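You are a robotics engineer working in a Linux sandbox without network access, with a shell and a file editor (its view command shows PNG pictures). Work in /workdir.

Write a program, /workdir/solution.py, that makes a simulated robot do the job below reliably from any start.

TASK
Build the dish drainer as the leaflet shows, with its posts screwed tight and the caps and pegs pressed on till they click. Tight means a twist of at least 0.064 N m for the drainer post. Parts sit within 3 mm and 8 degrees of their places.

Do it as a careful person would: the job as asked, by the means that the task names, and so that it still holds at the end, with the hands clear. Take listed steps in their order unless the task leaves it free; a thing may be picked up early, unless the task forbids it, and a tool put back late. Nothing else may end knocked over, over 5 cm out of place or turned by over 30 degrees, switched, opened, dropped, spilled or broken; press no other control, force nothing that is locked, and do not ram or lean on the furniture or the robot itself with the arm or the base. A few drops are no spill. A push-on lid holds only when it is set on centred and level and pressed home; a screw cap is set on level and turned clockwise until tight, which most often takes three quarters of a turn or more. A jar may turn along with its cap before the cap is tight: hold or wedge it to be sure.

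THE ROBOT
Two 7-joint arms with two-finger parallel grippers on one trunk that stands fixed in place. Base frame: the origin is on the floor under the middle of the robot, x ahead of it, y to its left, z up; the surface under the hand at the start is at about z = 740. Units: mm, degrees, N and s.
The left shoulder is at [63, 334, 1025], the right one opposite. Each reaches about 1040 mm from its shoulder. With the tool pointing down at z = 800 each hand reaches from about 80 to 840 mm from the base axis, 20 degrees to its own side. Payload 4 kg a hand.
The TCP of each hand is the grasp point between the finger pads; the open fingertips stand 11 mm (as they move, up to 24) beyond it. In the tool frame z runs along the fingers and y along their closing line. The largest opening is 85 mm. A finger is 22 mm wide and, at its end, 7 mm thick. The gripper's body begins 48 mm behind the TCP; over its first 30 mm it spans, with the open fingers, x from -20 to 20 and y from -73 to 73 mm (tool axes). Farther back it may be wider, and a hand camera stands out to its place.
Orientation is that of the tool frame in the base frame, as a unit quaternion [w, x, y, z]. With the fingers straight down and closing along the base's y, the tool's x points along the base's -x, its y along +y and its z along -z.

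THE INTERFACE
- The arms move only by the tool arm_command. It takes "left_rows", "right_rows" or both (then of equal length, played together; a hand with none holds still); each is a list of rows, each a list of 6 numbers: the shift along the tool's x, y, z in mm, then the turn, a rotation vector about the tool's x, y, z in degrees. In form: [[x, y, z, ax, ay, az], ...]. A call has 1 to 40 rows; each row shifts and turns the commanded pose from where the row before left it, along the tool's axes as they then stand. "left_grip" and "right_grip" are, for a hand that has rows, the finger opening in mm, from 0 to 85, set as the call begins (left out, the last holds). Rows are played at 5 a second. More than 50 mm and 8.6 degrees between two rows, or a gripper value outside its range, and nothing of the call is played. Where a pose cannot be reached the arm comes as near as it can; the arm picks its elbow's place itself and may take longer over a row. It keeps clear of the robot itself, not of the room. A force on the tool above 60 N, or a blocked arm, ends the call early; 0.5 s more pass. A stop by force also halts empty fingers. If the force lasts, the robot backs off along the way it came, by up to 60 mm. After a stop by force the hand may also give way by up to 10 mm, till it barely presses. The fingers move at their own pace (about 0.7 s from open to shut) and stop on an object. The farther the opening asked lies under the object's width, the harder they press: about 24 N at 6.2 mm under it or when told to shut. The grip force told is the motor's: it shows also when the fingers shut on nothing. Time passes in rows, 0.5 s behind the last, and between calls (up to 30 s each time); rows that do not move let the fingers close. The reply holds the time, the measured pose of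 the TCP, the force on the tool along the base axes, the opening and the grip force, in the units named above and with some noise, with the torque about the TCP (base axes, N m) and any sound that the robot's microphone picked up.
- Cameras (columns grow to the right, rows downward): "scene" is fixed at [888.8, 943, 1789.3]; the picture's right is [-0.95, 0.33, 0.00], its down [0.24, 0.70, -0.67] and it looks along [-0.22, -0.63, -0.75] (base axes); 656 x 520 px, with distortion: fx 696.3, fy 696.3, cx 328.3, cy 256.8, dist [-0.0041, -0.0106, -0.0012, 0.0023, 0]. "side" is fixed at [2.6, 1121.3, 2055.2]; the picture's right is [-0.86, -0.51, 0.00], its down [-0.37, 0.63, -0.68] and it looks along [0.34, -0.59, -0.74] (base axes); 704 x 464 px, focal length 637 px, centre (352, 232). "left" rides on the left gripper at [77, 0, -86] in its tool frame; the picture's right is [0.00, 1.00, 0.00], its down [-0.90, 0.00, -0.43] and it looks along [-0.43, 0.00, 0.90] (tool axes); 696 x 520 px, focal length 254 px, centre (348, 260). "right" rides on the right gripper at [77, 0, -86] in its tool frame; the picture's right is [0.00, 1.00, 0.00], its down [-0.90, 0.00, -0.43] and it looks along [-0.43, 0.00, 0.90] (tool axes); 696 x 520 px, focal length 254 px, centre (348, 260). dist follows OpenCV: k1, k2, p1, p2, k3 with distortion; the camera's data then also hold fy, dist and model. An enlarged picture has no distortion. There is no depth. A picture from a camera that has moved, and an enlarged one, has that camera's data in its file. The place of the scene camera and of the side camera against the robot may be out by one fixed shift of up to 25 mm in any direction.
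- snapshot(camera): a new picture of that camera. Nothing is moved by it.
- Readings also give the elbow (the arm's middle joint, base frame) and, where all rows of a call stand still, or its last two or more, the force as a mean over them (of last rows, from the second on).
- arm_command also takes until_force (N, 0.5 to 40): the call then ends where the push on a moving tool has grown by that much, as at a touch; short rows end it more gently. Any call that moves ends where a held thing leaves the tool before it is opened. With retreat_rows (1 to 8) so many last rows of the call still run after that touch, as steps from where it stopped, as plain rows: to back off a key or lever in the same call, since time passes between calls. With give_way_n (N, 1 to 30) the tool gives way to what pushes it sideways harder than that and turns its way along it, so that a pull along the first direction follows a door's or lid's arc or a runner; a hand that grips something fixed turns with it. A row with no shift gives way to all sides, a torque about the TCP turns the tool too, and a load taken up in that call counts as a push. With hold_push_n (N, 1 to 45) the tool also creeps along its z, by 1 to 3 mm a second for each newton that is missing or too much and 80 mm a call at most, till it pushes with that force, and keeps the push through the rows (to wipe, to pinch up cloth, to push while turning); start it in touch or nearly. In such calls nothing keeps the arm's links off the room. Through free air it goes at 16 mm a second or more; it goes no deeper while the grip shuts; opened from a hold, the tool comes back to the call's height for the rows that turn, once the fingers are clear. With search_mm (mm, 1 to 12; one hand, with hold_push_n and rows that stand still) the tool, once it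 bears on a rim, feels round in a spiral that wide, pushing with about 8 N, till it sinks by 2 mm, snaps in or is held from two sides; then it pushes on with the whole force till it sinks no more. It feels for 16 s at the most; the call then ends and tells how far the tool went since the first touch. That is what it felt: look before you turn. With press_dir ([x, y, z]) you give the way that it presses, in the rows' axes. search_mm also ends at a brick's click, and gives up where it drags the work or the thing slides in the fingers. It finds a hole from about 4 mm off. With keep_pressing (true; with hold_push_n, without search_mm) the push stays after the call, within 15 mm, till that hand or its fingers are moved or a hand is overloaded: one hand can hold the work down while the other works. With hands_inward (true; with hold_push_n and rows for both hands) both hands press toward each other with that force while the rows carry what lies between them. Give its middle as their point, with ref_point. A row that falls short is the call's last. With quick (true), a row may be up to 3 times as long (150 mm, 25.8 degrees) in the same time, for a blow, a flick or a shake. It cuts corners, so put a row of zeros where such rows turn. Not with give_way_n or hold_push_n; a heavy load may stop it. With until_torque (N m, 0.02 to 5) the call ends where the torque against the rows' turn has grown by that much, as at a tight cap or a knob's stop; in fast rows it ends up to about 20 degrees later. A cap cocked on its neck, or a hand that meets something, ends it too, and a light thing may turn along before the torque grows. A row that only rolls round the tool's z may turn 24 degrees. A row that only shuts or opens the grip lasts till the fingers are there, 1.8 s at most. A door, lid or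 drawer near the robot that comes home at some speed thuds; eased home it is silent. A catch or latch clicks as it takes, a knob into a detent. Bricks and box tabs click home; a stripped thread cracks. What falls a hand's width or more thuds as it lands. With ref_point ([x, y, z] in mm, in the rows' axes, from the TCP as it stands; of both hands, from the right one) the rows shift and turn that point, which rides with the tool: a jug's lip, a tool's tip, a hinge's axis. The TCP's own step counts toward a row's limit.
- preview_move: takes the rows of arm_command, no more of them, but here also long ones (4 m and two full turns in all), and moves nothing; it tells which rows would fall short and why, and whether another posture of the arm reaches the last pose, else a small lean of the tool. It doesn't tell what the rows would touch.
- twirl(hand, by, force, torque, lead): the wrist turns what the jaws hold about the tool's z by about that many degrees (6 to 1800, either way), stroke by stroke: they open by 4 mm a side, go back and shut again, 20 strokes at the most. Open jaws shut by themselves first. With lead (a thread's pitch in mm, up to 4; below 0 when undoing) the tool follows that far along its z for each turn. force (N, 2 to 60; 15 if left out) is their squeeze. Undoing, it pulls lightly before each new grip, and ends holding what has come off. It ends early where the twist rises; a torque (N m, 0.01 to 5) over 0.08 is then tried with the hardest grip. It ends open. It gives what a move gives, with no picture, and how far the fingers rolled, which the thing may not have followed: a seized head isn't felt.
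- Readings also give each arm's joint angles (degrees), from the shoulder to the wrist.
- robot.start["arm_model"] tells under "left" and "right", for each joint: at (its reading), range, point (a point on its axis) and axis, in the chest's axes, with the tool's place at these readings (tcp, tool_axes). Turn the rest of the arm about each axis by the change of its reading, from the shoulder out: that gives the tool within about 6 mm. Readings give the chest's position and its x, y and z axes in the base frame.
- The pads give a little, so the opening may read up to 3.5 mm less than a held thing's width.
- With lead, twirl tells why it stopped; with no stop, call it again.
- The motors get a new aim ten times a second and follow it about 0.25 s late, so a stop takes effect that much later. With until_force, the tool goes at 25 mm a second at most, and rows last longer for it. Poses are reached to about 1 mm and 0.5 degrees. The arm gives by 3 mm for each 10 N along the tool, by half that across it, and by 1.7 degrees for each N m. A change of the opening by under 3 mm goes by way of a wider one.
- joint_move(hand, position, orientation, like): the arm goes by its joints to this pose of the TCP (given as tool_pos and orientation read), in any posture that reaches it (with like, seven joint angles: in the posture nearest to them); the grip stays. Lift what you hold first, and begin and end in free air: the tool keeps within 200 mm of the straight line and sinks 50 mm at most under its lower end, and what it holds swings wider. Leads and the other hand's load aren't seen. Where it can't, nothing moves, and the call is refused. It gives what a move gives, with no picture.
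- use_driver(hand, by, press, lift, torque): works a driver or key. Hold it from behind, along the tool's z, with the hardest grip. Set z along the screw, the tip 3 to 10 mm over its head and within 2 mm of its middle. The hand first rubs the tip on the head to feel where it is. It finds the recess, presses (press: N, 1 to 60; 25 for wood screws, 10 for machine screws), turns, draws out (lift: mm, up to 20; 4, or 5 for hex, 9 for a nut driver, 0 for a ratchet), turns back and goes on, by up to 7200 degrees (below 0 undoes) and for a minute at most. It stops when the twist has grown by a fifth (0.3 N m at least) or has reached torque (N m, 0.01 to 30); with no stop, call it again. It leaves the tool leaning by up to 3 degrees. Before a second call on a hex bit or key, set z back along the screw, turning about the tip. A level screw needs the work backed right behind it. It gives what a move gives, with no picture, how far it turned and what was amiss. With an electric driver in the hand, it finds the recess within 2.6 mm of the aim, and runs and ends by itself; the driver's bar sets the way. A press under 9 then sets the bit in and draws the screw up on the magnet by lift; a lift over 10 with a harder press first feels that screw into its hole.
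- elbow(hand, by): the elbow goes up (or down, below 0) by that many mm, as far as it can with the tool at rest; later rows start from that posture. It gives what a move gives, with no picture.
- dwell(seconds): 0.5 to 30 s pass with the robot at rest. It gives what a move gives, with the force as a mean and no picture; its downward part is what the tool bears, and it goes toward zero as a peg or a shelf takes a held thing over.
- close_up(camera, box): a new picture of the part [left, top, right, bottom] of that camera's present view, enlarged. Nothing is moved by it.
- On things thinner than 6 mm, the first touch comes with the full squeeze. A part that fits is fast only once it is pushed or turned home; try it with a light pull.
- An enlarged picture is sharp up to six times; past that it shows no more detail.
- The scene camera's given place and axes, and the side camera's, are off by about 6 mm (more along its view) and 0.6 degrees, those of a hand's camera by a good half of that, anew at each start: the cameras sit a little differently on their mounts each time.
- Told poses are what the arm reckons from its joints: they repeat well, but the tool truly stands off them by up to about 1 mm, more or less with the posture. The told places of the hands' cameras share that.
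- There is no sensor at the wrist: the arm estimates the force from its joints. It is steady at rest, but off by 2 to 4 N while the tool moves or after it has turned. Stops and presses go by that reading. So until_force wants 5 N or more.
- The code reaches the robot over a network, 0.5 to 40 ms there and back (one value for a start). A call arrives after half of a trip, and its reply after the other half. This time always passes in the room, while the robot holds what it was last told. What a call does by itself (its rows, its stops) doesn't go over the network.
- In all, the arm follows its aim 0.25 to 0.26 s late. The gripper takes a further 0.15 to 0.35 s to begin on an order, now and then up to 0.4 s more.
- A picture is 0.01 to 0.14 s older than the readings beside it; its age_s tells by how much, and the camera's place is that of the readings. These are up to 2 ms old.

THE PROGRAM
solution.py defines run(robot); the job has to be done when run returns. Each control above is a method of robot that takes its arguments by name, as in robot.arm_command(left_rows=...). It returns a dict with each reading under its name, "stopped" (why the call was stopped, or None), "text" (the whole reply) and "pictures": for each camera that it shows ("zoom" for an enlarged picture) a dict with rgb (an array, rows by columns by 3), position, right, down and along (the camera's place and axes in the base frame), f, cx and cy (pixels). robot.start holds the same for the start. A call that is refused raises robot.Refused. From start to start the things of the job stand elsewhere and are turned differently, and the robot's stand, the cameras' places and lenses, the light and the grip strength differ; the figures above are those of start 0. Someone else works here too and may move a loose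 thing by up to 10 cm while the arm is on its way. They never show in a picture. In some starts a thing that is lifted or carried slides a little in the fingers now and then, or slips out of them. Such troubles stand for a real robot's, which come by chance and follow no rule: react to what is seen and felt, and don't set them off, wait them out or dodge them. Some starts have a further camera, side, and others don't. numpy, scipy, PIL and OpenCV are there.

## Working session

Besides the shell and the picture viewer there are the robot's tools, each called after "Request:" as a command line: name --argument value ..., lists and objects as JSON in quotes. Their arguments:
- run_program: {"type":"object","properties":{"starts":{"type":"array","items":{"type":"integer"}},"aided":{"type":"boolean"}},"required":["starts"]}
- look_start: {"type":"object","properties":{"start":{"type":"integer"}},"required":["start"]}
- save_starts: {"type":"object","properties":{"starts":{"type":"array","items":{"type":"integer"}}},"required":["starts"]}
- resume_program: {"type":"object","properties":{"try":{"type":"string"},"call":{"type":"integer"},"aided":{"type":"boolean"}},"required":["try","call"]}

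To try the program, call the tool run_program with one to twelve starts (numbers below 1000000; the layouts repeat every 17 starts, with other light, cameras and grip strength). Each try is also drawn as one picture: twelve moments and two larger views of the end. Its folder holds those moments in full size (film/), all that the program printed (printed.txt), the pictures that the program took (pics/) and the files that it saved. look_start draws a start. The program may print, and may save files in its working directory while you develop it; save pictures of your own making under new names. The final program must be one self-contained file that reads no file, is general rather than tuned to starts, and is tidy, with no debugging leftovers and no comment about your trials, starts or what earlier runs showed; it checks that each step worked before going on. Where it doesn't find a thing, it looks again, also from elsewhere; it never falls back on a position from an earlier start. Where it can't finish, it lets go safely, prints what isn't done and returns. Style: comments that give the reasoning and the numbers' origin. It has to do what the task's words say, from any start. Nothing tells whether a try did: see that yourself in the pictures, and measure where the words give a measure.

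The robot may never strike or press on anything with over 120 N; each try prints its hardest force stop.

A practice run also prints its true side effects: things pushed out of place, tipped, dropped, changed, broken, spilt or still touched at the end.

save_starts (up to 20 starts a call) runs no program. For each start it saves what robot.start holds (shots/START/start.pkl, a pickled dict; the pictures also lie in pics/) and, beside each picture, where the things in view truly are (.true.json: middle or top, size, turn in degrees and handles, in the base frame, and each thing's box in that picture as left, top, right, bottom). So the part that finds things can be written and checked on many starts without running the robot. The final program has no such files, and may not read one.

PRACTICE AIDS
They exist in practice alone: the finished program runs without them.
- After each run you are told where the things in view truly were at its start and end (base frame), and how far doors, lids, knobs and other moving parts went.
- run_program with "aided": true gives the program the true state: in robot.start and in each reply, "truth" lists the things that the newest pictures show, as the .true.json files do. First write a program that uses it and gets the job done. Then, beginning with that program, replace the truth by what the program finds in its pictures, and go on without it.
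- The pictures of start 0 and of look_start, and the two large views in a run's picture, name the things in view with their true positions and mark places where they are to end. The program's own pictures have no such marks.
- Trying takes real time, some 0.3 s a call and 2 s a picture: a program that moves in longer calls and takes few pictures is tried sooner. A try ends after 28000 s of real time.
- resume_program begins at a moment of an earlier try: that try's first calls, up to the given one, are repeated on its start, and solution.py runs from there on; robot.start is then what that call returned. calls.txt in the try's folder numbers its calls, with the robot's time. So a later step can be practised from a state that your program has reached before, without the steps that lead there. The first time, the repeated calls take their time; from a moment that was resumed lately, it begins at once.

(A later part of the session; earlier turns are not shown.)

```bash
cd /workdir && wc -l src/*.py && cat src/f_job.py
```

```text
   242 src/a_shapes.py
   517 src/b_vision.py
   526 src/c_plan.py
   167 src/d_arms.py
   431 src/e_bench.py
   504 src/f_job.py
  2387 total


# ---------------------------------------------------------------------------- the job

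# seats:   poses on the base
# entry:   how far above its seat a part first meets the drainer
# entered: a part that is lower than this has found its holes or pins
# force:   what pushes it home; it is less than makes it slide in the fingers
Step = namedtuple("Step", "shape seats entry entered force")
STEPS = (
    Step(HOOP, [pose((x, 0, 12)) @ spin(90) for x, _, _ in HOLES[::2]], 15.3, 11, 12),
    Step(POST, [pose((x, y, 18)) for x, y, _ in STUDS], 8.5, 5.8, 8),
    Step(SHELF, [SHELF_SEAT], 18, 12, 5),
    Step(CAP, [SHELF_SEAT @ pose((x, y, 4)) for x in (49, -49) for y in (-88, 88)], 14, 10, 20),
    Step(PEG, [SHELF_SEAT @ pose((0, y, 4)) for y in (-63, 63)], 10, 6.5, 20),
    Step(CUP, [SHELF_SEAT @ pose((0, 0, -58))], 62, 50, 5),
)
CLICKING = (CAP, PEG)
# A third over the 0.064 N m asked for; above 0.08, twirl also tries it with its hardest grip.
TIGHT = 0.085
# The stud's thread has a pitch of 1 mm and takes three turns. Strokes give it half a turn more,
# or a whole one where twirl cannot finish the work.
PITCH, WINDING, CRANKING = 1, 1250, 1500
TRIES = 6


def stable_rests(shape):
    """A hoop has to lie, as it can't stand on its own; nothing is ever set upside down."""
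    return shape.rests[1:] if shape is HOOP else shape.rests[:2]


class Job:
    """Takes the parts to their seats."""

    def __init__(self, robot):
        self.arms = Arms(robot)
        self.bench = Bench(self.arms)
        self.hand, self.part = HANDS[0], None       # the hand and the part in work
        self.held = self.width = None               # its pose in the tool frame, and its width
        self.clicks = 0                             # the count of clicks before it went on
        self.seats = {}                             # for each shape, in the order of filling

    @property
    def tool(self):
        return self.arms.tool(self.hand)

    @property
    def clicked(self):
        return self.arms.clicks > self.clicks

    def miss(self, seat, T):
        """How far a part at this pose is from its seat: sideways, upward, and in its lean."""
        offset = inverse(self.bench.base @ seat) @ T
        return norm(offset[:2, 3]), offset[2, 3], lean_of(offset)

    def sits(self, seat, T, height=4):
        """Whether a part is in its seat. The seat allows it less play than this, and a part
        that has missed it stands on a rim, 8 mm or more too high."""
        aside, above, lean = self.miss(seat, T)
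        return aside < 4 and above < height and lean < 7

    # -- choosing

    def prepare(self):
        """Surveys the table, and settles from which end each row of seats is filled."""
        self.bench.survey()
        for step in STEPS:
            self.seats[step.shape] = max(step.seats, step.seats[::-1],
                                         key=functools.partial(self.ease, step))

    def ease(self, step, seats):
        """Rates an order of seats. Starting far from the parts, little is carried over what is
        fitted. But a fallen hoop can only be brought by a slanted hand, from the side of the
        empty holes, so for hoops the choice of grips at the last seat counts."""
        bench, goals = self.bench, self.bench.base @ np.array(seats)
        if step.shape is not HOOP:
            return sum(norm(goals[0, :3, 3] - part.centre) for part in bench.parts(step.shape))
        terrain = Terrain(bench.ground, bench.things() + [(HOOP, goal) for goal in goals[:-1]])
        slanted = np.array([each.tool for each in GRIPS[HOOP][0][len(SLANTS):]])
        tools = combined(goals[-1] @ spin(EITHER_WAY), slanted)
        return np.isfinite([place_costs(hand, tools, 6, terrain, step.entry)
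                            for hand in HANDS]).sum()

    def choose(self, shape, goal):
        """Picks the next part and has a fresh look at it: one that is at the goal already or in
        the way on the drainer, else one that has given no trouble, stands upright and is near."""
        def trouble(part):
            distance = norm(part.pose[:3, 3] - goal[:3, 3])
            in_the_way = bench.is_on_tray(part, 10)
            return distance > 30, part.tries - 2 * in_the_way, lean_of(part.pose) > 10, distance

        bench, parts = self.bench, self.bench.parts(shape)
        self.part = (bench.locate(min(parts, key=trouble)) if parts
                     else bench.seek(shape, bench.look_round()))
        if self.part is None:
            raise Setback(f"no {shape.name} was found")
        self.part.tries += 1

    def free_places(self, rests, hands):
        """Poses for the part on the bare table or tray, with room all round and in good reach of
        each of these hands in turn; those between the arms come first."""
        shape, heights = self.part.shape, self.bench.terrain(self.part).heights
        level = sum(distance_to(np.abs(heights - z) > 1.5) for z in (TABLE, TRAY_FLOOR))
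        room = np.minimum(level, distance_to(self.bench.traps(self.part)) - 15) - shape.radius
        spots = CORNER + CELL * np.moveaxis(np.indices(GRID), 0, -1)
        costs = np.where(room > 4, norm(spots - MIDDLE) - 4 * np.minimum(room, 55), np.inf)
        places = []
        for hand in hands * 6:
            own = np.where(np.abs(norm(spots - SHOULDER[hand][:2]) - 490) < 190, costs, np.inf)
            if np.isfinite(own.min()):
                spot = spots.reshape(-1, 2)[own.argmin()]
                costs[around(spot, 100) > 0] = np.inf
                ground = pose((*spot, heights[cell_of(spot)]))
                places += [ground @ spin(yaw) @ pose(shape.centre(rest) * (-1, -1, 0)) @ rest
                           for rest, period in rests for yaw in range(0, max(period, 1), 45)]
        return places

    def plan(self, goal, entry):
        """A move to the goal, else to a place from which there is one, else just out, else None."""
        part, shape, terrain = self.part, self.part.shape, self.bench.terrain(self.part)
        tools = {hand: self.arms.tool(hand) for hand in HANDS}
        first, again = itertools.tee(grasps(shape, part.pose, terrain, part.failed))
        move = plan_move(shape, first, goal, terrain, tools, entry)
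        if move:
            return move
        options = list(again)
        for place in self.free_places(stable_rests(shape), HANDS):
            move = plan_move(shape, options, place, terrain, tools, 0)
            onward = grasps(shape, place, terrain)
            if move and plan_move(shape, onward, goal, terrain, tools, entry):
                return move
        return plan_rescue(shape, part.pose, terrain, part.failed)

    def plan_pull(self):
        """A pull on the drainer that gives the part more room, or None."""
        bench, part = self.bench, self.part
        others = [(each.shape, each.pose) for each in bench.loose if each is not part]
        terrain = Terrain(bench.ground, others + [(LEAFLET, bench.leaflet)])
        cores = moved(part.pose, part.shape.cores)
        return best_pull(bench.base, cores, terrain, bench.terrain(), bench.table)

    def plan_push(self):
        """A push that gives the part more room, or None. A part in its rack must not be pushed."""
        bench, part = self.bench, self.part
        if part.shape in (HOOP, POST) and lean_of(part.pose) < 15:
            return None
        return best_push(part.shape, part.pose, bench.terrain(part), bench.terrain(), bench.table)

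    # -- taking and carrying

    def take(self, move):
        arms, bench, part, shape = self.arms, self.bench, self.part, self.part.shape
        self.hand = hand = move.hand
        held, opening = inverse(move.pick) @ part.pose, min(move.grip.width + move.gap, 85)
        tips = moved(move.pick, gripper_points(round(opening))[0])[:, 2].min()
        rise = moved(part.pose, shape.vertices)[:, 2].max() + 15 - tips
        part.failed.append(move)
        bench.move(hand, raised(move.pick, rise), opening)

        # A last look, in case the part has been moved while the hand was on its way.
        view = arms.look(hand, moved(part.pose, shape.vertices))
        found = fit(shape, part.pose, [view], (1.5, 1.5, 0.3, 0.3, 0.3, 1),
                    known=bench.screens(part))
        if found.seen > 10:
            if found.agreement < 0.45 or norm(shape.centre(found.pose) - part.centre) > 5:
                raise Setback(f"the {shape.name} is not where it was")
            part.pose = found.pose
        pick = part.pose @ inverse(held)
        arms.settle(hand, raised(pick, rise), 1)
        arms.lower(hand, rise, SLOW)
        if self.tool[2, 3] - pick[2, 3] > 4:
            raise Setback(f"the fingers met something above the {shape.name}")

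        # The fingers centre the part along their closing line, and only along that.
        self.held, self.width = inverse(self.tool) @ part.pose, move.grip.width
        self.held[1, 3] -= (inverse(self.tool) @ pick)[1, 3]
        bench.busy = hand
        arms.set_fingers(hand, 0)
        self.check_hold()
        part.failed.pop()
        # The rack's holes are 15 mm deep; the part is drawn out slowly so that it doesn't jam.
        arms.follow(hand, [raised(self.tool, 24)], SLOW)
        self.check_hold()

    def slide(self, hand, first, shift, opening, force):
        """Lowers the fingers to the pose `first`, shuts them, and makes this shift along the table
        unless it takes more than the force. Returns the shift that was made."""
        arms, self.hand = self.arms, hand
        self.bench.move(hand, raised(first, 40), opening)
        arms.settle(hand, raised(first, 30), 1)
        arms.lower(hand, 30, SLOW)
        if self.tool[2, 3] - first[2, 3] > 5:
            raise Setback(f"the fingers met something beside the {self.part.shape.name}")
        arms.set_fingers(hand, 0)
        first = self.tool
        arms.play(hand, rows_through(np.array([first, shift @ first]), SLOW), until_force=force)
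        shift = pose(self.tool[:3, 3] - first[:3, 3])
        arms.set_fingers(hand, opening)
        arms.rise(hand, 45)
        return shift

    def make_room(self):
        """Draws the drainer away from the part, or else pushes the part; tells whether it did."""
        bench, part = self.bench, self.part
        pull = self.plan_pull()
        push = None if pull else self.plan_push()
        if pull:
            bench.strayed = True
            bench.base = self.slide(*pull, RIM_OPENING, 20) @ bench.base
            bench.seek_drainer()
        elif push:
            part.pose = self.slide(*push, 0, TOUCH) @ part.pose
        else:
            return False
        part.failed = []
        return True

    def check_hold(self):
        """The pads give by up to 3.5 mm; empty fingers read under 0.8 mm."""
        self.part.pose = self.tool @ self.held
        if not max(self.width - 4.5, 0.8) < self.arms.opening(self.hand) < self.width + 3:
            raise Setback(f"the {self.part.shape.name} is not in the fingers")

    def carry(self, goals, entry, height):
        """Brings the held part to this height over the nearest goal that it can be set on."""
        bench, part = self.bench, self.part
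        place = plan_place(self.hand, self.tool, part.shape, self.held, self.width, goals,
                           bench.terrain(part), entry) if goals else None
        if place is None:
            raise Setback(f"held like this, the {part.shape.name} does not get to its place")
        place = raised(place, height)
        distance, angle = apart(self.tool, place)
        if distance > 30 or angle > 20:
            bench.move(self.hand, place, part=part, held=self.held)
        else:
            self.arms.settle(self.hand, place)
        self.check_hold()

    def look_at_held(self):
        """Measures how the part sits in the fingers, and where the drainer is."""
        part, shape = self.part, self.part.shape
        self.check_hold()
        views, known = self.bench.close_views(self.hand, part), self.bench.screens(part)
        # A cap's outline hardly shows how it is turned; the grasp tells that better.
        turns = np.array([1.5, 2.5, 1]) * (0.3 if shape is CAP else 1)
        found = fit(shape, part.pose, views, (2, 0.5, 1.5, *turns), self.tool, known)
        if found.agreement < 0.75:
            # It may have slid: down, or round the line between the pads.
            pads = self.tool @ pose((0, 0, finger_reach(self.width) - 12))
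            guesses = [raised(pads @ pose(turn=(0, swing, 0)) @ inverse(pads) @ part.pose, -drop)
                       for swing in ((0,) if shape is CAP else (0, 12, -12, 30, -30))
                       for drop in (0, 8, 16)]
            slid = max((fit(shape, guess, views, (4, 0.8, 4, *2 * turns), self.tool, known)
                        for guess in guesses), key=merit)
            if slid.agreement > found.agreement + 0.15:
                found = slid
        if found.agreement > 0.45:
            part.pose, self.held = found.pose, inverse(self.tool) @ found.pose

    def let_go(self):
        self.part.pose = self.tool @ self.held
        self.arms.set_fingers(self.hand, self.width + LEAVE_GAP)
        self.bench.busy = None
        self.arms.rise(self.hand, 45)

    def put_down(self, places):
        self.carry(places, 0, 20)
        self.arms.lower(self.hand, 21)
        self.let_go()

    # -- fitting

    def hover(self, step, seat):
        goal = self.bench.base @ seat
        self.carry([goal], step.entry, step.entry + 25)
        self.bench.post_watcher(self.hand, self.part, step.shape.centre(raised(goal, step.entry)))

    def insert(self, step, seat):
        """Lowers the held part into its seat and presses it down."""
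        arms, hand = self.arms, self.hand

        def height():
            return self.miss(seat, self.tool @ self.held)[1]

        self.hover(step, seat)
        for _ in range(6):
            self.look_at_held()
            aside, _, lean = self.miss(seat, self.part.pose)
            if aside > 5 or lean > 5:
                self.hover(step, seat)
                continue
            self.carry([self.bench.base @ seat], step.entry, step.entry + 6)
            self.clicks = arms.clicks
            arms.lower(hand, height() + 1)
            if height() > step.entered:
                arms.press(hand, 8, 2, search_mm=4)
            if height() < step.entered:
                if not self.clicked:
                    arms.press(hand, step.force, 2)
                # It may have slid in the fingers instead. A click rules that out, and so does
                # the cup's long way down; the other parts are looked at.
                if step.shape in (HOOP, POST, SHELF):
                    self.look_at_held()
                self.check_hold()
                if self.clicked or self.sits(seat, self.part.pose, step.entered):
                    return
            arms.rise(hand, step.entry + 25 - height())
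        raise Setback(f"the {step.shape.name} does not enter its seat")

    def bring(self, step, seat):
        """Takes the part to its seat, if need be by way of a place where it is gripped anew."""
        for _ in range(4):
            goal = self.bench.base @ seat
            move = self.plan(goal, step.entry)
            if (move is None or len(self.part.failed) > 2) and self.make_room():
                pass
            elif move is None:
                raise Setback(f"the fingers can't get at the {step.shape.name}")
            elif move.goal is goal:
                self.take(move)
                self.insert(step, seat)
                self.let_go()
                return
            else:
                self.take(move)
                if move.goal is None:
                    self.set_aside()
                else:
                    self.put_down([move.goal])
            if not self.bench.examine(self.part):
                raise Setback(f"the {step.shape.name} did not stay as it was set down")
        raise Setback(f"the {step.shape.name} still lies awkwardly")

    def press_home(self, shape, seat):
        """Presses a part on its pin with the shut fingertips, harder if it doesn't click."""
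        arms, bench, goal = self.arms, self.bench, self.bench.base @ seat
        top, terrain = shape.vertices[:, 2].max(), bench.terrain(self.part)
        for slant, hand in itertools.product(SLANTS, (self.hand, OTHER[self.hand])):
            touch = inverse(grip((0, 0, top), 0, 0, slant).tool)
            place = plan_place(hand, arms.tool(hand), shape, touch, 0, [goal], terrain, 1)
            if place is not None:
                self.hand = hand
                bench.move(hand, raised(place, 22), 0)
                arms.settle(hand, raised(place, 18))
                arms.lower(hand, 20)
                for force in (30, 45):
                    if not self.clicked:
                        arms.press(hand, force, 2)
                arms.rise(hand, 45)
                arms.set_fingers(hand, 40)
                return
        raise Setback(f"no hand can press on the {shape.name}")

    def wind(self, stroke, angle, squeezed, pace):
        """Turns the post by at least this angle, stroke by stroke. Once it is tight the pads
        slide on it, so the squeeze limits the twist."""
        arms, hand = self.arms, self.hand
        turning = raised(stroke, -np.arange(len(stroke)) * 10 / 360 * PITCH)
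        for count in range(int(np.ceil(angle / 10 / (len(stroke) - 1)))):
            if count:
                arms.follow(hand, stroke[::-1], pace, rest=1)
            arms.settle(hand, stroke[0], 1.2)
            try:
                arms.set_fingers(hand, squeezed)
                if not 9.5 < arms.opening(hand) < 17:
                    raise Setback("the post is not between the fingers")
                arms.follow(hand, self.tool @ inverse(stroke[0]) @ turning, pace)
            finally:
                arms.set_fingers(hand, 14 + LEAVE_GAP)

    def screw(self, seat):
        """Turns the post on its stud clockwise; tells whether the wrist felt it get tight."""
        arms, post = self.arms, self.part
        post.pose = pose((*post.pose[:2, 3], TABLE + seat[2, 3]))
        hand, stroke = plan_stroke(post.pose, self.bench.terrain(post), self.hand)
        if hand is None:
            raise Setback("no hand can turn the post")
        self.hand, upright = hand, lean_of(stroke[0]) > 177
        self.bench.move(hand, raised(stroke[0], 45), 14 + LEAVE_GAP)
        if arms.lower(hand, 42, SLOW):
            raise Setback("the fingers met something above the post")
        self.bench.strayed = True
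        if upright:
            # twirl's strokes are short and slow, so it only does the end.
            self.wind(stroke, WINDING, 9, BRISK)
            third = len(stroke) // 3
            arms.follow(hand, stroke[:third:-1], BRISK, rest=1)
            arms.settle(hand, stroke[third + 1], 1)
            for _ in range(3):
                arms.call("twirl", hand=hand, by=720, force=20, torque=TIGHT, lead=PITCH)
                if "rose to the torque" in arms.now["text"]:
                    break
            else:
                raise Setback("the post does not get tight")
        else:
            self.wind(stroke, CRANKING, 0, STEADY)
        arms.rise(hand, 45)
        return upright

    def confirm(self, seat, height):
        """Checks that the part is in its seat: from where the hands are, else from closer by."""
        bench, part = self.bench, self.part
        views = bench.close_views(self.hand, part)
        part.pose = bench.base @ seat
        found = fit(part.shape, part.pose, views, (2, 2, 3, 2, 2, 2), known=bench.screens(part))
        if not (found.agreement > 0.6 and self.sits(seat, found.pose, height)
                or bench.examine(part) and self.sits(seat, part.pose, height)):
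            raise Setback(f"the {part.shape.name} is not home in its seat")

    def install(self, step, number):
        """One try at filling a seat."""
        bench, shape, seat = self.bench, step.shape, self.seats[step.shape][number]
        self.recover()
        self.choose(shape, bench.base @ seat)
        # After a setback the part may be in its seat already. A post may have been turned and
        # must stay there; a cap or peg that has not clicked is taken off and set on anew.
        seated = self.sits(seat, self.part.pose, step.entered)
        if not seated or shape in CLICKING and not self.clicked:
            self.bring(step, seat)
        if shape in CLICKING:
            if not self.clicked:
                self.press_home(shape, seat)
            if not self.clicked:
                raise Setback(f"the {shape.name} does not click")
        elif shape is POST and not self.screw(seat):
            # With no twist to go by, the height has to tell: a loose post stands 3 mm higher.
            self.confirm(seat, 1.8)
        else:
            self.confirm(seat, 4)
        bench.loose.remove(self.part)
        bench.fitted.append((shape, seat))
        self.part, self.clicks = None, self.arms.clicks

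    def check_clicks(self):
        """If a cap or peg was heard to come off later on, all are pressed once more."""
        clicking = [(shape, seat) for shape, seat in self.bench.fitted if shape in CLICKING]
        for shape, seat in clicking:
            self.clicks = self.arms.clicks
            if self.clicks < len(clicking):
                self.press_home(shape, seat)
        if self.arms.clicks < len(clicking):
            raise Setback("a cap or peg has come loose")

    # -- setbacks

    def set_aside(self):
        """Frees the hand. What it holds is set down as it lies best. Where the fingertips stand
        out too far for that, it is let go just above the table, and at the worst right here."""
        arms, shape = self.arms, self.part.shape
        turns = [rest for rest, _ in stable_rests(shape)] + [self.tool @ self.held]
        for rests in stable_rests(shape), [(shape.set_down(T, 14), 360) for T in turns]:
            with contextlib.suppress(Setback):
                self.check_hold()
                self.put_down(self.free_places(rests, (self.hand,)))
            if not self.bench.busy:
                return
        if arms.opening(self.hand) > 0.8:
            arms.lower(self.hand, self.tool[2, 3] - TABLE, SLOW)
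        self.let_go()

    def recover(self):
        """Puts things in order after a setback, and finds out where they are now."""
        if self.bench.busy:
            self.set_aside()
        if self.bench.strayed:
            self.bench.seek_drainer()
        part, self.part = self.part, None
        if part is not None:
            self.bench.locate(part)

    def persist(self, action):
        """Tries an action anew after each setback; tells whether it was done."""
        for _ in range(TRIES):
            try:
                action()
                return True
            # The other two come from sums on a picture that shows nothing to work on.
            except (Setback, ValueError, cv2.error) as setback:
                print(f"Setback: {setback}.")
        return False

    def withdraw(self):
        """Ends with empty hands, well clear of the work."""
        if self.bench.busy:
            self.set_aside()
        for hand in HANDS:
            self.bench.move(hand, PARKED[hand])

    def build(self):
        """Does the tasks in their order, and returns the names of those that are left."""
        tasks = [("finding the parts", self.prepare)]
        tasks += [(f"{step.shape.name} {number + 1}", functools.partial(self.install, step, number))
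                  for step in STEPS for number in range(len(step.seats))]
        tasks += [("making sure of the clicks", self.check_clicks)]
        while tasks and self.persist(tasks[0][1]):
            tasks.pop(0)
        if not self.persist(self.withdraw):
            tasks.append(("getting the hands clear", self.withdraw))
        return [name for name, _ in tasks]


def run(robot):
    left = Job(robot).build()
    print("Not done: " + ", ".join(left) + "." if left else "The dish drainer is built.")
```

```bash
cd /workdir && cat src/a_shapes.py src/d_arms.py
```

```text
"""Builds the dish drainer in the leaflet's order: hoops, posts, shelf, caps, pegs, cup.

Every part has a small model of convex pieces. The models are fitted to the edges in the
hand cameras' pictures and drawn into a height map, against which grasps and paths are
checked. Each part is looked at again before the grasp, in the hand, and on its place.
Units are mm, degrees, N and s; a pose is a 4 x 4 matrix in the robot's base frame.
"""
import contextlib
import functools
import itertools
from collections import namedtuple

import cv2
import numpy as np
from scipy.ndimage import grey_closing, maximum_filter1d
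from scipy.optimize import least_squares
from scipy.spatial import ConvexHull
from scipy.spatial.distance import cdist
from scipy.spatial.transform import Rotation, Slerp

UP = np.array([0.0, 0.0, 1.0])
HANDS = ("left", "right")
TABLE = 740.0
BOARD, TRAY_FLOOR, WALL = TABLE + 8, TABLE + 12, 3000
# What a fallen part may lie on: table, board, tray, hoop rack, rail, and the fitted shelf.
LEVELS = TABLE + np.array([0, 8, 12, 22, 27, 132])


# ---------------------------------------------------------------------------- poses

def pose(shift=(0, 0, 0), turn=(0, 0, 0)):
    """The pose (or stack of poses) of a shift and a rotation vector."""
    shift, turn = np.broadcast_arrays(np.asarray(shift, float), np.asarray(turn, float))
    result = np.zeros(shift.shape[:-1] + (4, 4))
    matrices = Rotation.from_rotvec(np.radians(turn).reshape(-1, 3)).as_matrix()
    result[..., :3, :3] = matrices.reshape(shift.shape + (3,))
    result[..., :3, 3] = shift
    result[..., 3, 3] = 1
    return result


def spin(degrees):
    return pose(turn=np.multiply.outer(degrees, UP))


def raised(T, height):
    return pose(np.multiply.outer(height, UP)) @ T


def inverse(T):
    return np.linalg.inv(T)


def moved(T, points):
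    """Points (n x 3) carried by a pose, or by each of a stack of poses."""
    return np.asarray(points, float) @ np.swapaxes(T[..., :3, :3], -1, -2) + T[..., None, :3, 3]


def combined(*stacks):
    """Every product of one pose from each stack."""
    return functools.reduce(lambda A, B: (A[:, None] @ B).reshape(-1, 4, 4), stacks)


def turn_of(T):
    return Rotation.from_matrix(T[..., :3, :3]).as_rotvec(degrees=True)


def lean_of(T):
    """The angle between a pose's z axis and the vertical."""
    return np.degrees(np.arccos(np.clip(T[..., 2, 2], -1, 1)))


def yaw_of(T):
    return np.degrees(np.arctan2(T[..., 1, 0], T[..., 0, 0]))


def levelled(T):
    return pose(T[:3, 3]) @ spin(yaw_of(T))


def norm(v):
    return np.linalg.norm(v, axis=-1)


def wrapped(degrees):
    return (degrees + 180) % 360 - 180


def apart(A, B):
    """The distance and the angle between two poses."""
    return norm(A[..., :3, 3] - B[..., :3, 3]), norm(turn_of(inverse(A) @ B))


def angle_between(a, b):
    return np.degrees(np.arccos(np.clip((a * b).sum(-1) / (norm(a) * norm(b) + 1e-9), -1, 1)))


# ---------------------------------------------------------------------------- models

def block(x, y, z):
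    return np.array(list(itertools.product(x, y, z)), float)


def turned(*profile):
    """A convex body of revolution about z, from (radius, height) pairs."""
    a = np.linspace(0, 2 * np.pi, 32, endpoint=False)
    return np.concatenate([np.c_[r * np.cos(a), r * np.sin(a), 0 * a + z] for r, z in profile])


def wire(path, radius):
    """The pieces of a round wire along a path in the xz plane."""
    pieces = []
    for (x0, z0), (x1, z1) in zip(path, path[1:]):
        along = pose((x0, 0, z0), (0, np.degrees(np.arctan2(x1 - x0, z1 - z0)), 0))
        pieces.append(moved(along, turned((radius, 0), (radius, np.hypot(x1 - x0, z1 - z0)))))
    return pieces


class Shape:
    """A kind of thing. Its origin is the middle of its underside, with z up as assembled.

    solids:  convex pieces that take up room
    marks:   (colour, convex piece) pairs whose outlines show in a picture
    screens: pieces that may hide the marks
    cores:   points that have the thing's colour from every side; gaps: points that lack it
    rests:   (rotation vector, yaw period) of each way in which it can stand or lie on a table
    """

    def __init__(self, name, colour, solids, cores=(), rests=(), marks=None, screens=(), gaps=()):
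        self.name, self.colour, self.solids, self.screens = name, colour, solids, screens
        self.marks = [(colour, piece) for piece in solids] if marks is None else marks
        self.cores, self.gaps = np.reshape(cores, (-1, 3)), np.reshape(gaps, (-1, 3))
        self.vertices = np.concatenate(solids)
        self.middle = (self.vertices.min(0) + self.vertices.max(0)) / 2
        self.radius = norm(self.vertices - self.middle).max()
        self.faces = [np.unique(ConvexHull(piece).equations.round(5), axis=0) for piece in solids]
        self.rests = [(self.set_down(pose(turn=turn), 0), period) for turn, period in rests]

    def set_down(self, T, support):
        return raised(T, support - moved(T, self.vertices)[:, 2].min())

    def centre(self, T):
        return moved(T, [self.middle])[..., 0, :]

    def pieces(self, T):
        return [moved(T, piece) for piece in self.solids]


def on_axis(*heights):
    return [(0, 0, z) for z in heights]


# All sizes below were measured in close-ups of the parts, from several sides.
HOLES = [(-138 + 31 * k, y, 27.3) for k in range(5) for y in (-45, 45)]
STUDS = [(x, y, 26.5) for x in (138, 40) for y in (-88, 88)]
# The tray's edges are rounded; this is the piece that has the same outline.
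TRAY = np.r_[block((-159.6, 159.6), (-109.6, 109.6), (3.3,)),
             block((-160.3, 160.3), (-110.3, 110.3), (18.5,))]
HOLE_MARKS = [("dark", turned((3, 0)) + hole) for hole in HOLES]
TRAY_WALLS = ([block((-160, 160), (105 * s, 110 * s), (0, 20)) for s in (-1, 1)]
              + [block((155 * s, 160 * s), (-110, 110), (0, 20)) for s in (-1, 1)])
BASE = Shape(
    "base", "dark",
    [block((-160, 160), (-110, 110), (0, 12))] + TRAY_WALLS
    + [block((-151, 0), (37 * s, 53 * s), (0, 27.3)) for s in (-1, 1)]
    + [turned((9.5, 0), (9.5, 17), (3, 26.5)) + (x, y, 0) for x, y, _ in STUDS],
    HOLES, [((0, 0, 0), 360)], HOLE_MARKS + [("plain", TRAY)],
    gaps=[(x + 12, y, z) for x, y, z in HOLES] + [(x, 0.75 * y, z) for x, y, z in HOLES[::3]])
HOLES_ALONE = Shape("holes", "dark", [TRAY], marks=HOLE_MARKS)

HOOP_HALF = [(45, 0), (45, 15), (45, 64), (42.7, 71.2), (38, 76), (30.5, 78.5)]
HOOP_WIRE = wire(HOOP_HALF + [(-x, z) for x, z in HOOP_HALF[::-1]], 2.85)
# The lowest 15 mm of the legs are mostly hidden in a rail, so they are no marks.
HOOP = Shape(
    "hoop", "dark", HOOP_WIRE,
    [(x, 0, 78.5) for x in (0, -15, 15, -30, 30)]
    + [(x, 0, z) for x in (-45, 45) for z in (25, 43, 61)],
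    [((0, 0, 0), 180), ((90, 0, 0), 360)], [("dark", piece) for piece in HOOP_WIRE[1:-1]])
# Above a rail and well under the bar, the legs stand where their holes are, however it leans.
HOOP_ANKLES = [turned((2.85, 16), (2.85, 34)) + (x, 0, 0) for x in (-45, 45)]

POST_PIN = turned((4, 110), (4, 126), (2.5, 128))
POST_BODY = turned((7, 0), (7, 110))
POST = Shape("post", "dark", [POST_BODY, POST_PIN], on_axis(60, 10, 35, 85, 105),
             [((0, 0, 0), 0), ((0, 90, 0), 360)], [("dark", POST_BODY)], [POST_PIN])

CAP = Shape("cap", "pink", [turned((9, 0), (9.8, 4), (9.8, 13.2), (8.5, 18.2), (4.8, 21.8))],
            on_axis(10, 4, 16) + [(5, 0, 10), (-5, 0, 10), (0, 5, 10), (0, -5, 10)],
            [((0, 0, 0), 0), ((0, 90, 0), 360), ((180, 0, 0), 0)])

PEG = Shape("peg", "dark",
            [turned((9.4, 0), (9.4, 12), (6, 16)), turned((6.1, 16), (6.1, 65.2), (4.5, 70.7))],
            on_axis(35, 6, 20, 50, 62), [((0, 0, 0), 0), ((0, 87, 0), 360)])

CUP = Shape("cup", "pink", [turned((23, 0), (27, 61)), turned((30, 61), (30, 65)),
                            turned((27.2, 65), (27.2, 86))],
            on_axis(43, 8, 78) + [(x, y, 43) for x in (-14, 14) for y in (-14, 14)],
            [((0, 0, 0), 0), ((0, 85, 0), 360), ((180, 0, 0), 0)])

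SLOTS = [block((x - 1.83, x + 1.83), (y - 14.85, y + 14.85), (4,))
         for x in (-39.5, 39.5, -48.5, 48.5) for y in (-17.55, 17.55, -52.55, 52.55)]
LIPS = [block((61 * s, 64 * s), (-67, 67), (4, 22)) for s in (-1, 1)]
PLATE = block((-64, 64), (-103, 103), (0, 4))
SHELF = Shape("shelf", "dark",
              [PLATE] + LIPS + [turned((4, 4), (4, 14)) + (0, y, 0) for y in (-63, 63)],
              [slot.mean(0) + (0, y, 0) for slot in SLOTS for y in (-9, 9)],
              [((0, 0, 0), 180)], [("dark", slot) for slot in SLOTS], LIPS,
              [(x, y, 4) for x in (-33, 33) for y in (-50, -35, 35, 50)]
              + [(x, y, 4) for x in (-42, 42) for y in (-75, 75)])

# An A3 sheet that leans back on its stand and faces the robot, to within 30 degrees.
LEAN = pose(turn=(0, 30, 0))
LEAFLET = Shape(
    "leaflet", "plain", [moved(LEAN, block((0, 2), (-210, 210), (0, 297)))],
    moved(LEAN, [(0, y, z) for z in (12, 70, 140) for y in (0, -100, 100, -198, 198)]),
    [((0, 0, -30), 60)],
    gaps=np.r_[moved(LEAN, [(0, y, z) for z in (12, 70, 140) for y in (-222, 222)]),
               [(-10, y, 0) for y in range(-200, 201, 50)]])


def finger_reach(opening):
    """How far the fingertips stand beyond the TCP: they swing on links 57 mm long."""
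    return 24 - 0.95 * (57 - np.sqrt(57 ** 2 - (opening / 2 - 5) ** 2))


def gripper_pieces(opening):
    """The fingers, and the rest of the hand, as convex pieces in the tool frame."""
    tip, pad = finger_reach(opening), opening / 2
    fingers, body = [], []
    for s in (-1, 1):
        fingers += [block((-11, 11), (s * pad, s * (pad + 7)), (tip - 6.5, tip)),
                    block((-11, 11), (s * pad, s * (pad + 13.5)), (tip - 38, tip - 6.5))]
        knuckle = block((-14, 14), (s * (pad + 4), s * (pad + 31)), (tip - 46,))
        body += [np.r_[block((-11, 11), (s * pad, s * (pad + 15)), (tip - 28,)), knuckle],
                 np.r_[knuckle, block((-20, 20), (s * 10, s * 73), (-80, -68))]]
    body += [block((-20, 20), (-42, 42), (-102, -52)),
             block((-56, -34), (-25, 25), (-124, -86)),
             turned((44, -100), (48, -330))]
    return fingers, body


CAMERA_PIECES = [block((40, 100), (-16, 16), (-120, -83)), block((36, 80), (-48, 48), (-175, -138))]


# ---------------------------------------------------------------------------- arms

class Setback(Exception):
    """A step went wrong; looking again and trying anew may mend it."""


# Paces, as mm and degrees to a row. A plain row may have 50 and 8.6, a quick one three times that.
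# The arm is 3.3 N/mm stiff and stops 0.25 s after 60 N, so at GENTLE a blow stays under 120 N.
BRISK, STEADY, LADEN, GENTLE, SLOW, CREEP = (80, 16), (40, 8), (25, 8), (12, 4), (5, 1), (2.5, 1)
STILL = [[0.0] * 6]
# The arm's force reading is off by up to 4 N while it moves; a touch is twice that.
TOUCH = 8


def rows_through(poses, pace):
    """Rows that lead through these poses at an even pace."""
    distances, angles = apart(poses[:-1], poses[1:])
    clock = np.r_[0, np.cumsum(np.maximum(distances / pace[0], angles / pace[1]) + 1e-6)]
    ticks = np.linspace(0, clock[-1], int(clock[-1]) + 2)
    stops = pose(np.stack([np.interp(ticks, clock, poses[:, k, 3]) for k in range(3)], 1))
    stops[:, :3, :3] = Slerp(clock, Rotation.from_matrix(poses[:, :3, :3]))(ticks).as_matrix()
    steps = inverse(stops[:-1]) @ stops[1:]
    return np.c_[steps[:, :3, 3], turn_of(steps)].tolist()


class Arms:
    """The robot's controls, in terms of poses."""

    def __init__(self, robot):
        self.robot, self.now = robot, robot.start
        self.lenses = {hand: Lens() for hand in HANDS}
        self.clicks = 0     # parts heard to snap on, less those heard to pop off

    def ask(self, name, **arguments):
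        """Works a control and listens."""
        try:
            reply = getattr(self.robot, name)(**arguments)
        except self.robot.Refused as refusal:
            raise Setback(f"{name} was refused: {refusal}") from refusal
        heard = " ".join(line for line in reply["text"].splitlines() if line.startswith("heard"))
        self.clicks += heard.count("snap") + heard.count("click") - heard.count("pop")
        return reply

    def call(self, name, **arguments):
        """Works a control that moves an arm, and returns why it stopped early, if it did."""
        self.now = self.ask(name, **arguments)
        return self.now["stopped"]

    def tool(self, hand):
        w, x, y, z = self.now[hand + "_orientation"]
        return pose(self.now[hand + "_tool_pos"],
                    Rotation.from_quat([x, y, z, w]).as_rotvec(degrees=True))

    def opening(self, hand):
        return self.now[hand + "_gripper_width"]

    def play(self, hand, rows, opening=None, **options):
        if opening is not None:
            options[hand + "_grip"] = float(np.clip(opening, 0, 85))
        for first in range(0, len(rows), 40):
            options[hand + "_rows"] = rows[first:first + 40]
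            stopped = self.call("arm_command", **options)
            if stopped:
                return stopped
        return None

    def follow(self, hand, poses, pace, opening=None, rest=0):
        """Goes through these poses in free air, and then stands still for `rest` rows."""
        rows = rows_through(np.array([self.tool(hand), *poses]), pace) + STILL * rest
        stopped = self.play(hand, rows, opening, quick=pace == BRISK)
        if stopped:
            raise Setback(f"the {hand} hand {stopped}")

    def settle(self, hand, goal, within=0.7):
        """Goes straight to a pose nearby, and makes up for what the joints' friction leaves."""
        for _ in range(3):
            distance, angle = apart(self.tool(hand), goal)
            if distance < within and angle < within:
                return
            self.follow(hand, [goal], GENTLE, rest=1)

    def rise(self, hand, height):
        """Goes straight up. After a push the first millimetres commanded only take that off."""
        self.settle(hand, raised(self.tool(hand), height), 4)

    def lower(self, hand, depth, pace=CREEP):
        """Goes straight down until it touches something; tells whether it did."""
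        tool = self.tool(hand)
        rows = rows_through(np.array([tool, raised(tool, -depth)]), pace)
        return bool(self.play(hand, rows, until_force=TOUCH))

    def press(self, hand, force, seconds, **options):
        """Presses straight down with this force."""
        down = (self.tool(hand)[:3, :3].T @ -UP).tolist()
        self.play(hand, STILL * round(5 * seconds), hold_push_n=force, press_dir=down, **options)

    def set_fingers(self, hand, opening):
        self.play(hand, STILL, opening)

    def mind_elbow(self, hand):
        """Rolls swing the elbow outward, where a wall may be, or back toward the mast between
        the shoulders; this puts it up again."""
        elbow, high = np.array(self.now[hand + "_elbow"]), high_elbow(hand, self.tool(hand))
        outward = SIDE[hand] * elbow[1] > 460 and SIDE[hand] * (elbow[1] - high[1]) > 90
        backward = norm(elbow[:2]) < 170 and elbow[0] < high[0] - 50
        if outward or backward:
            self.call("elbow", hand=hand, by=300)

    def is_wound(self, hand):
        """Where the elbow passes over the shoulder, joints 1 and 3 may swing round by half a
        turn. Joint 1 then meets its end as soon as the elbow has to go inward or outward."""
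        return abs(self.now[hand + "_joint angles"][0]) > 105

    def unwind(self, hand):
        """For a parked hand: its elbow is right over the shoulder, so the hand hardly moves.
        Many postures are alike there, and the arm may settle on one that is still half wound."""
        for _ in range(3):
            joints = self.now[hand + "_joint angles"]
            if abs(joints[0]) > 60:
                self.call("joint_move", hand=hand, position=self.now[hand + "_tool_pos"],
                          orientation=self.now[hand + "_orientation"],
                          like=[-22, 5, 0, joints[3], 0, joints[5], joints[6]])

    def way_to(self, hand, goal):
        return way_between(hand, self.tool(hand), goal, self.now[hand + "_joint angles"][6])

    def travel(self, hand, way, terrain, opening=None, load=None):
        """Goes straight up, along the way above the terrain, and straight down to its end;
        tells whether it got there."""
        goal = way[-1]
        for width in {round(each) for each in (self.opening(hand), opening) if each is not None}:
            way = flight(hand, way, terrain, width, load)
        if way[:, 2, 3].max() > 1200:
            raise Setback(f"there is no clear way for the {hand} hand")
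        if apart(self.tool(hand), way[0])[0] > 3:
            self.follow(hand, way[:1], STEADY if load is None else LADEN)
        # The elbow swings by half the roll, so it is minded after each 70 degrees.
        legs = int(np.ptp(np.unwrap(posture(hand, way).roll, period=360)) / 70) + 1
        for leg in np.array_split(way, legs):
            self.follow(hand, leg, BRISK if load is None else LADEN, opening)
            self.mind_elbow(hand)
        distance, angle = apart(self.tool(hand), way[-1])
        if distance < 10 and angle < 3:
            self.follow(hand, [way[-1], goal], GENTLE, rest=2)
            return True
        self.call("elbow", hand=hand, by=300)
        return False

    def look(self, hand, points=None):
        """A picture of this hand's camera, enlarged to these points if any are given."""
        eye = self.tool(hand) @ CAMERA
        if points is None:
            picture = self.ask("snapshot", camera=hand)["pictures"][hand]
        else:
            local = moved(inverse(eye), points)
            uv = PICTURE / 2 + FOCAL * local[:, :2] / np.maximum(local[:, 2:], 20)
            low, high = np.clip([uv.min(0) - 12, uv.max(0) + 12], 0, PICTURE)
            size = PICTURE * np.clip(((high - low) / PICTURE).max(), 0.2, 1)
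            corner = np.clip((low + high - size) / 2, 0, PICTURE - size)
            box = [int(edge) for edge in (*corner, *(corner + size))]
            picture = self.ask("close_up", camera=hand, box=box)["pictures"]["zoom"]
        # The picture tells its axes more finely than the quaternion does.
        axes = np.c_[picture["right"], picture["down"], picture["along"]]
        eye[:3, :3] = Rotation.from_matrix(axes).as_matrix()
        return View(picture, self.lenses[hand], eye, self.opening(hand))
```

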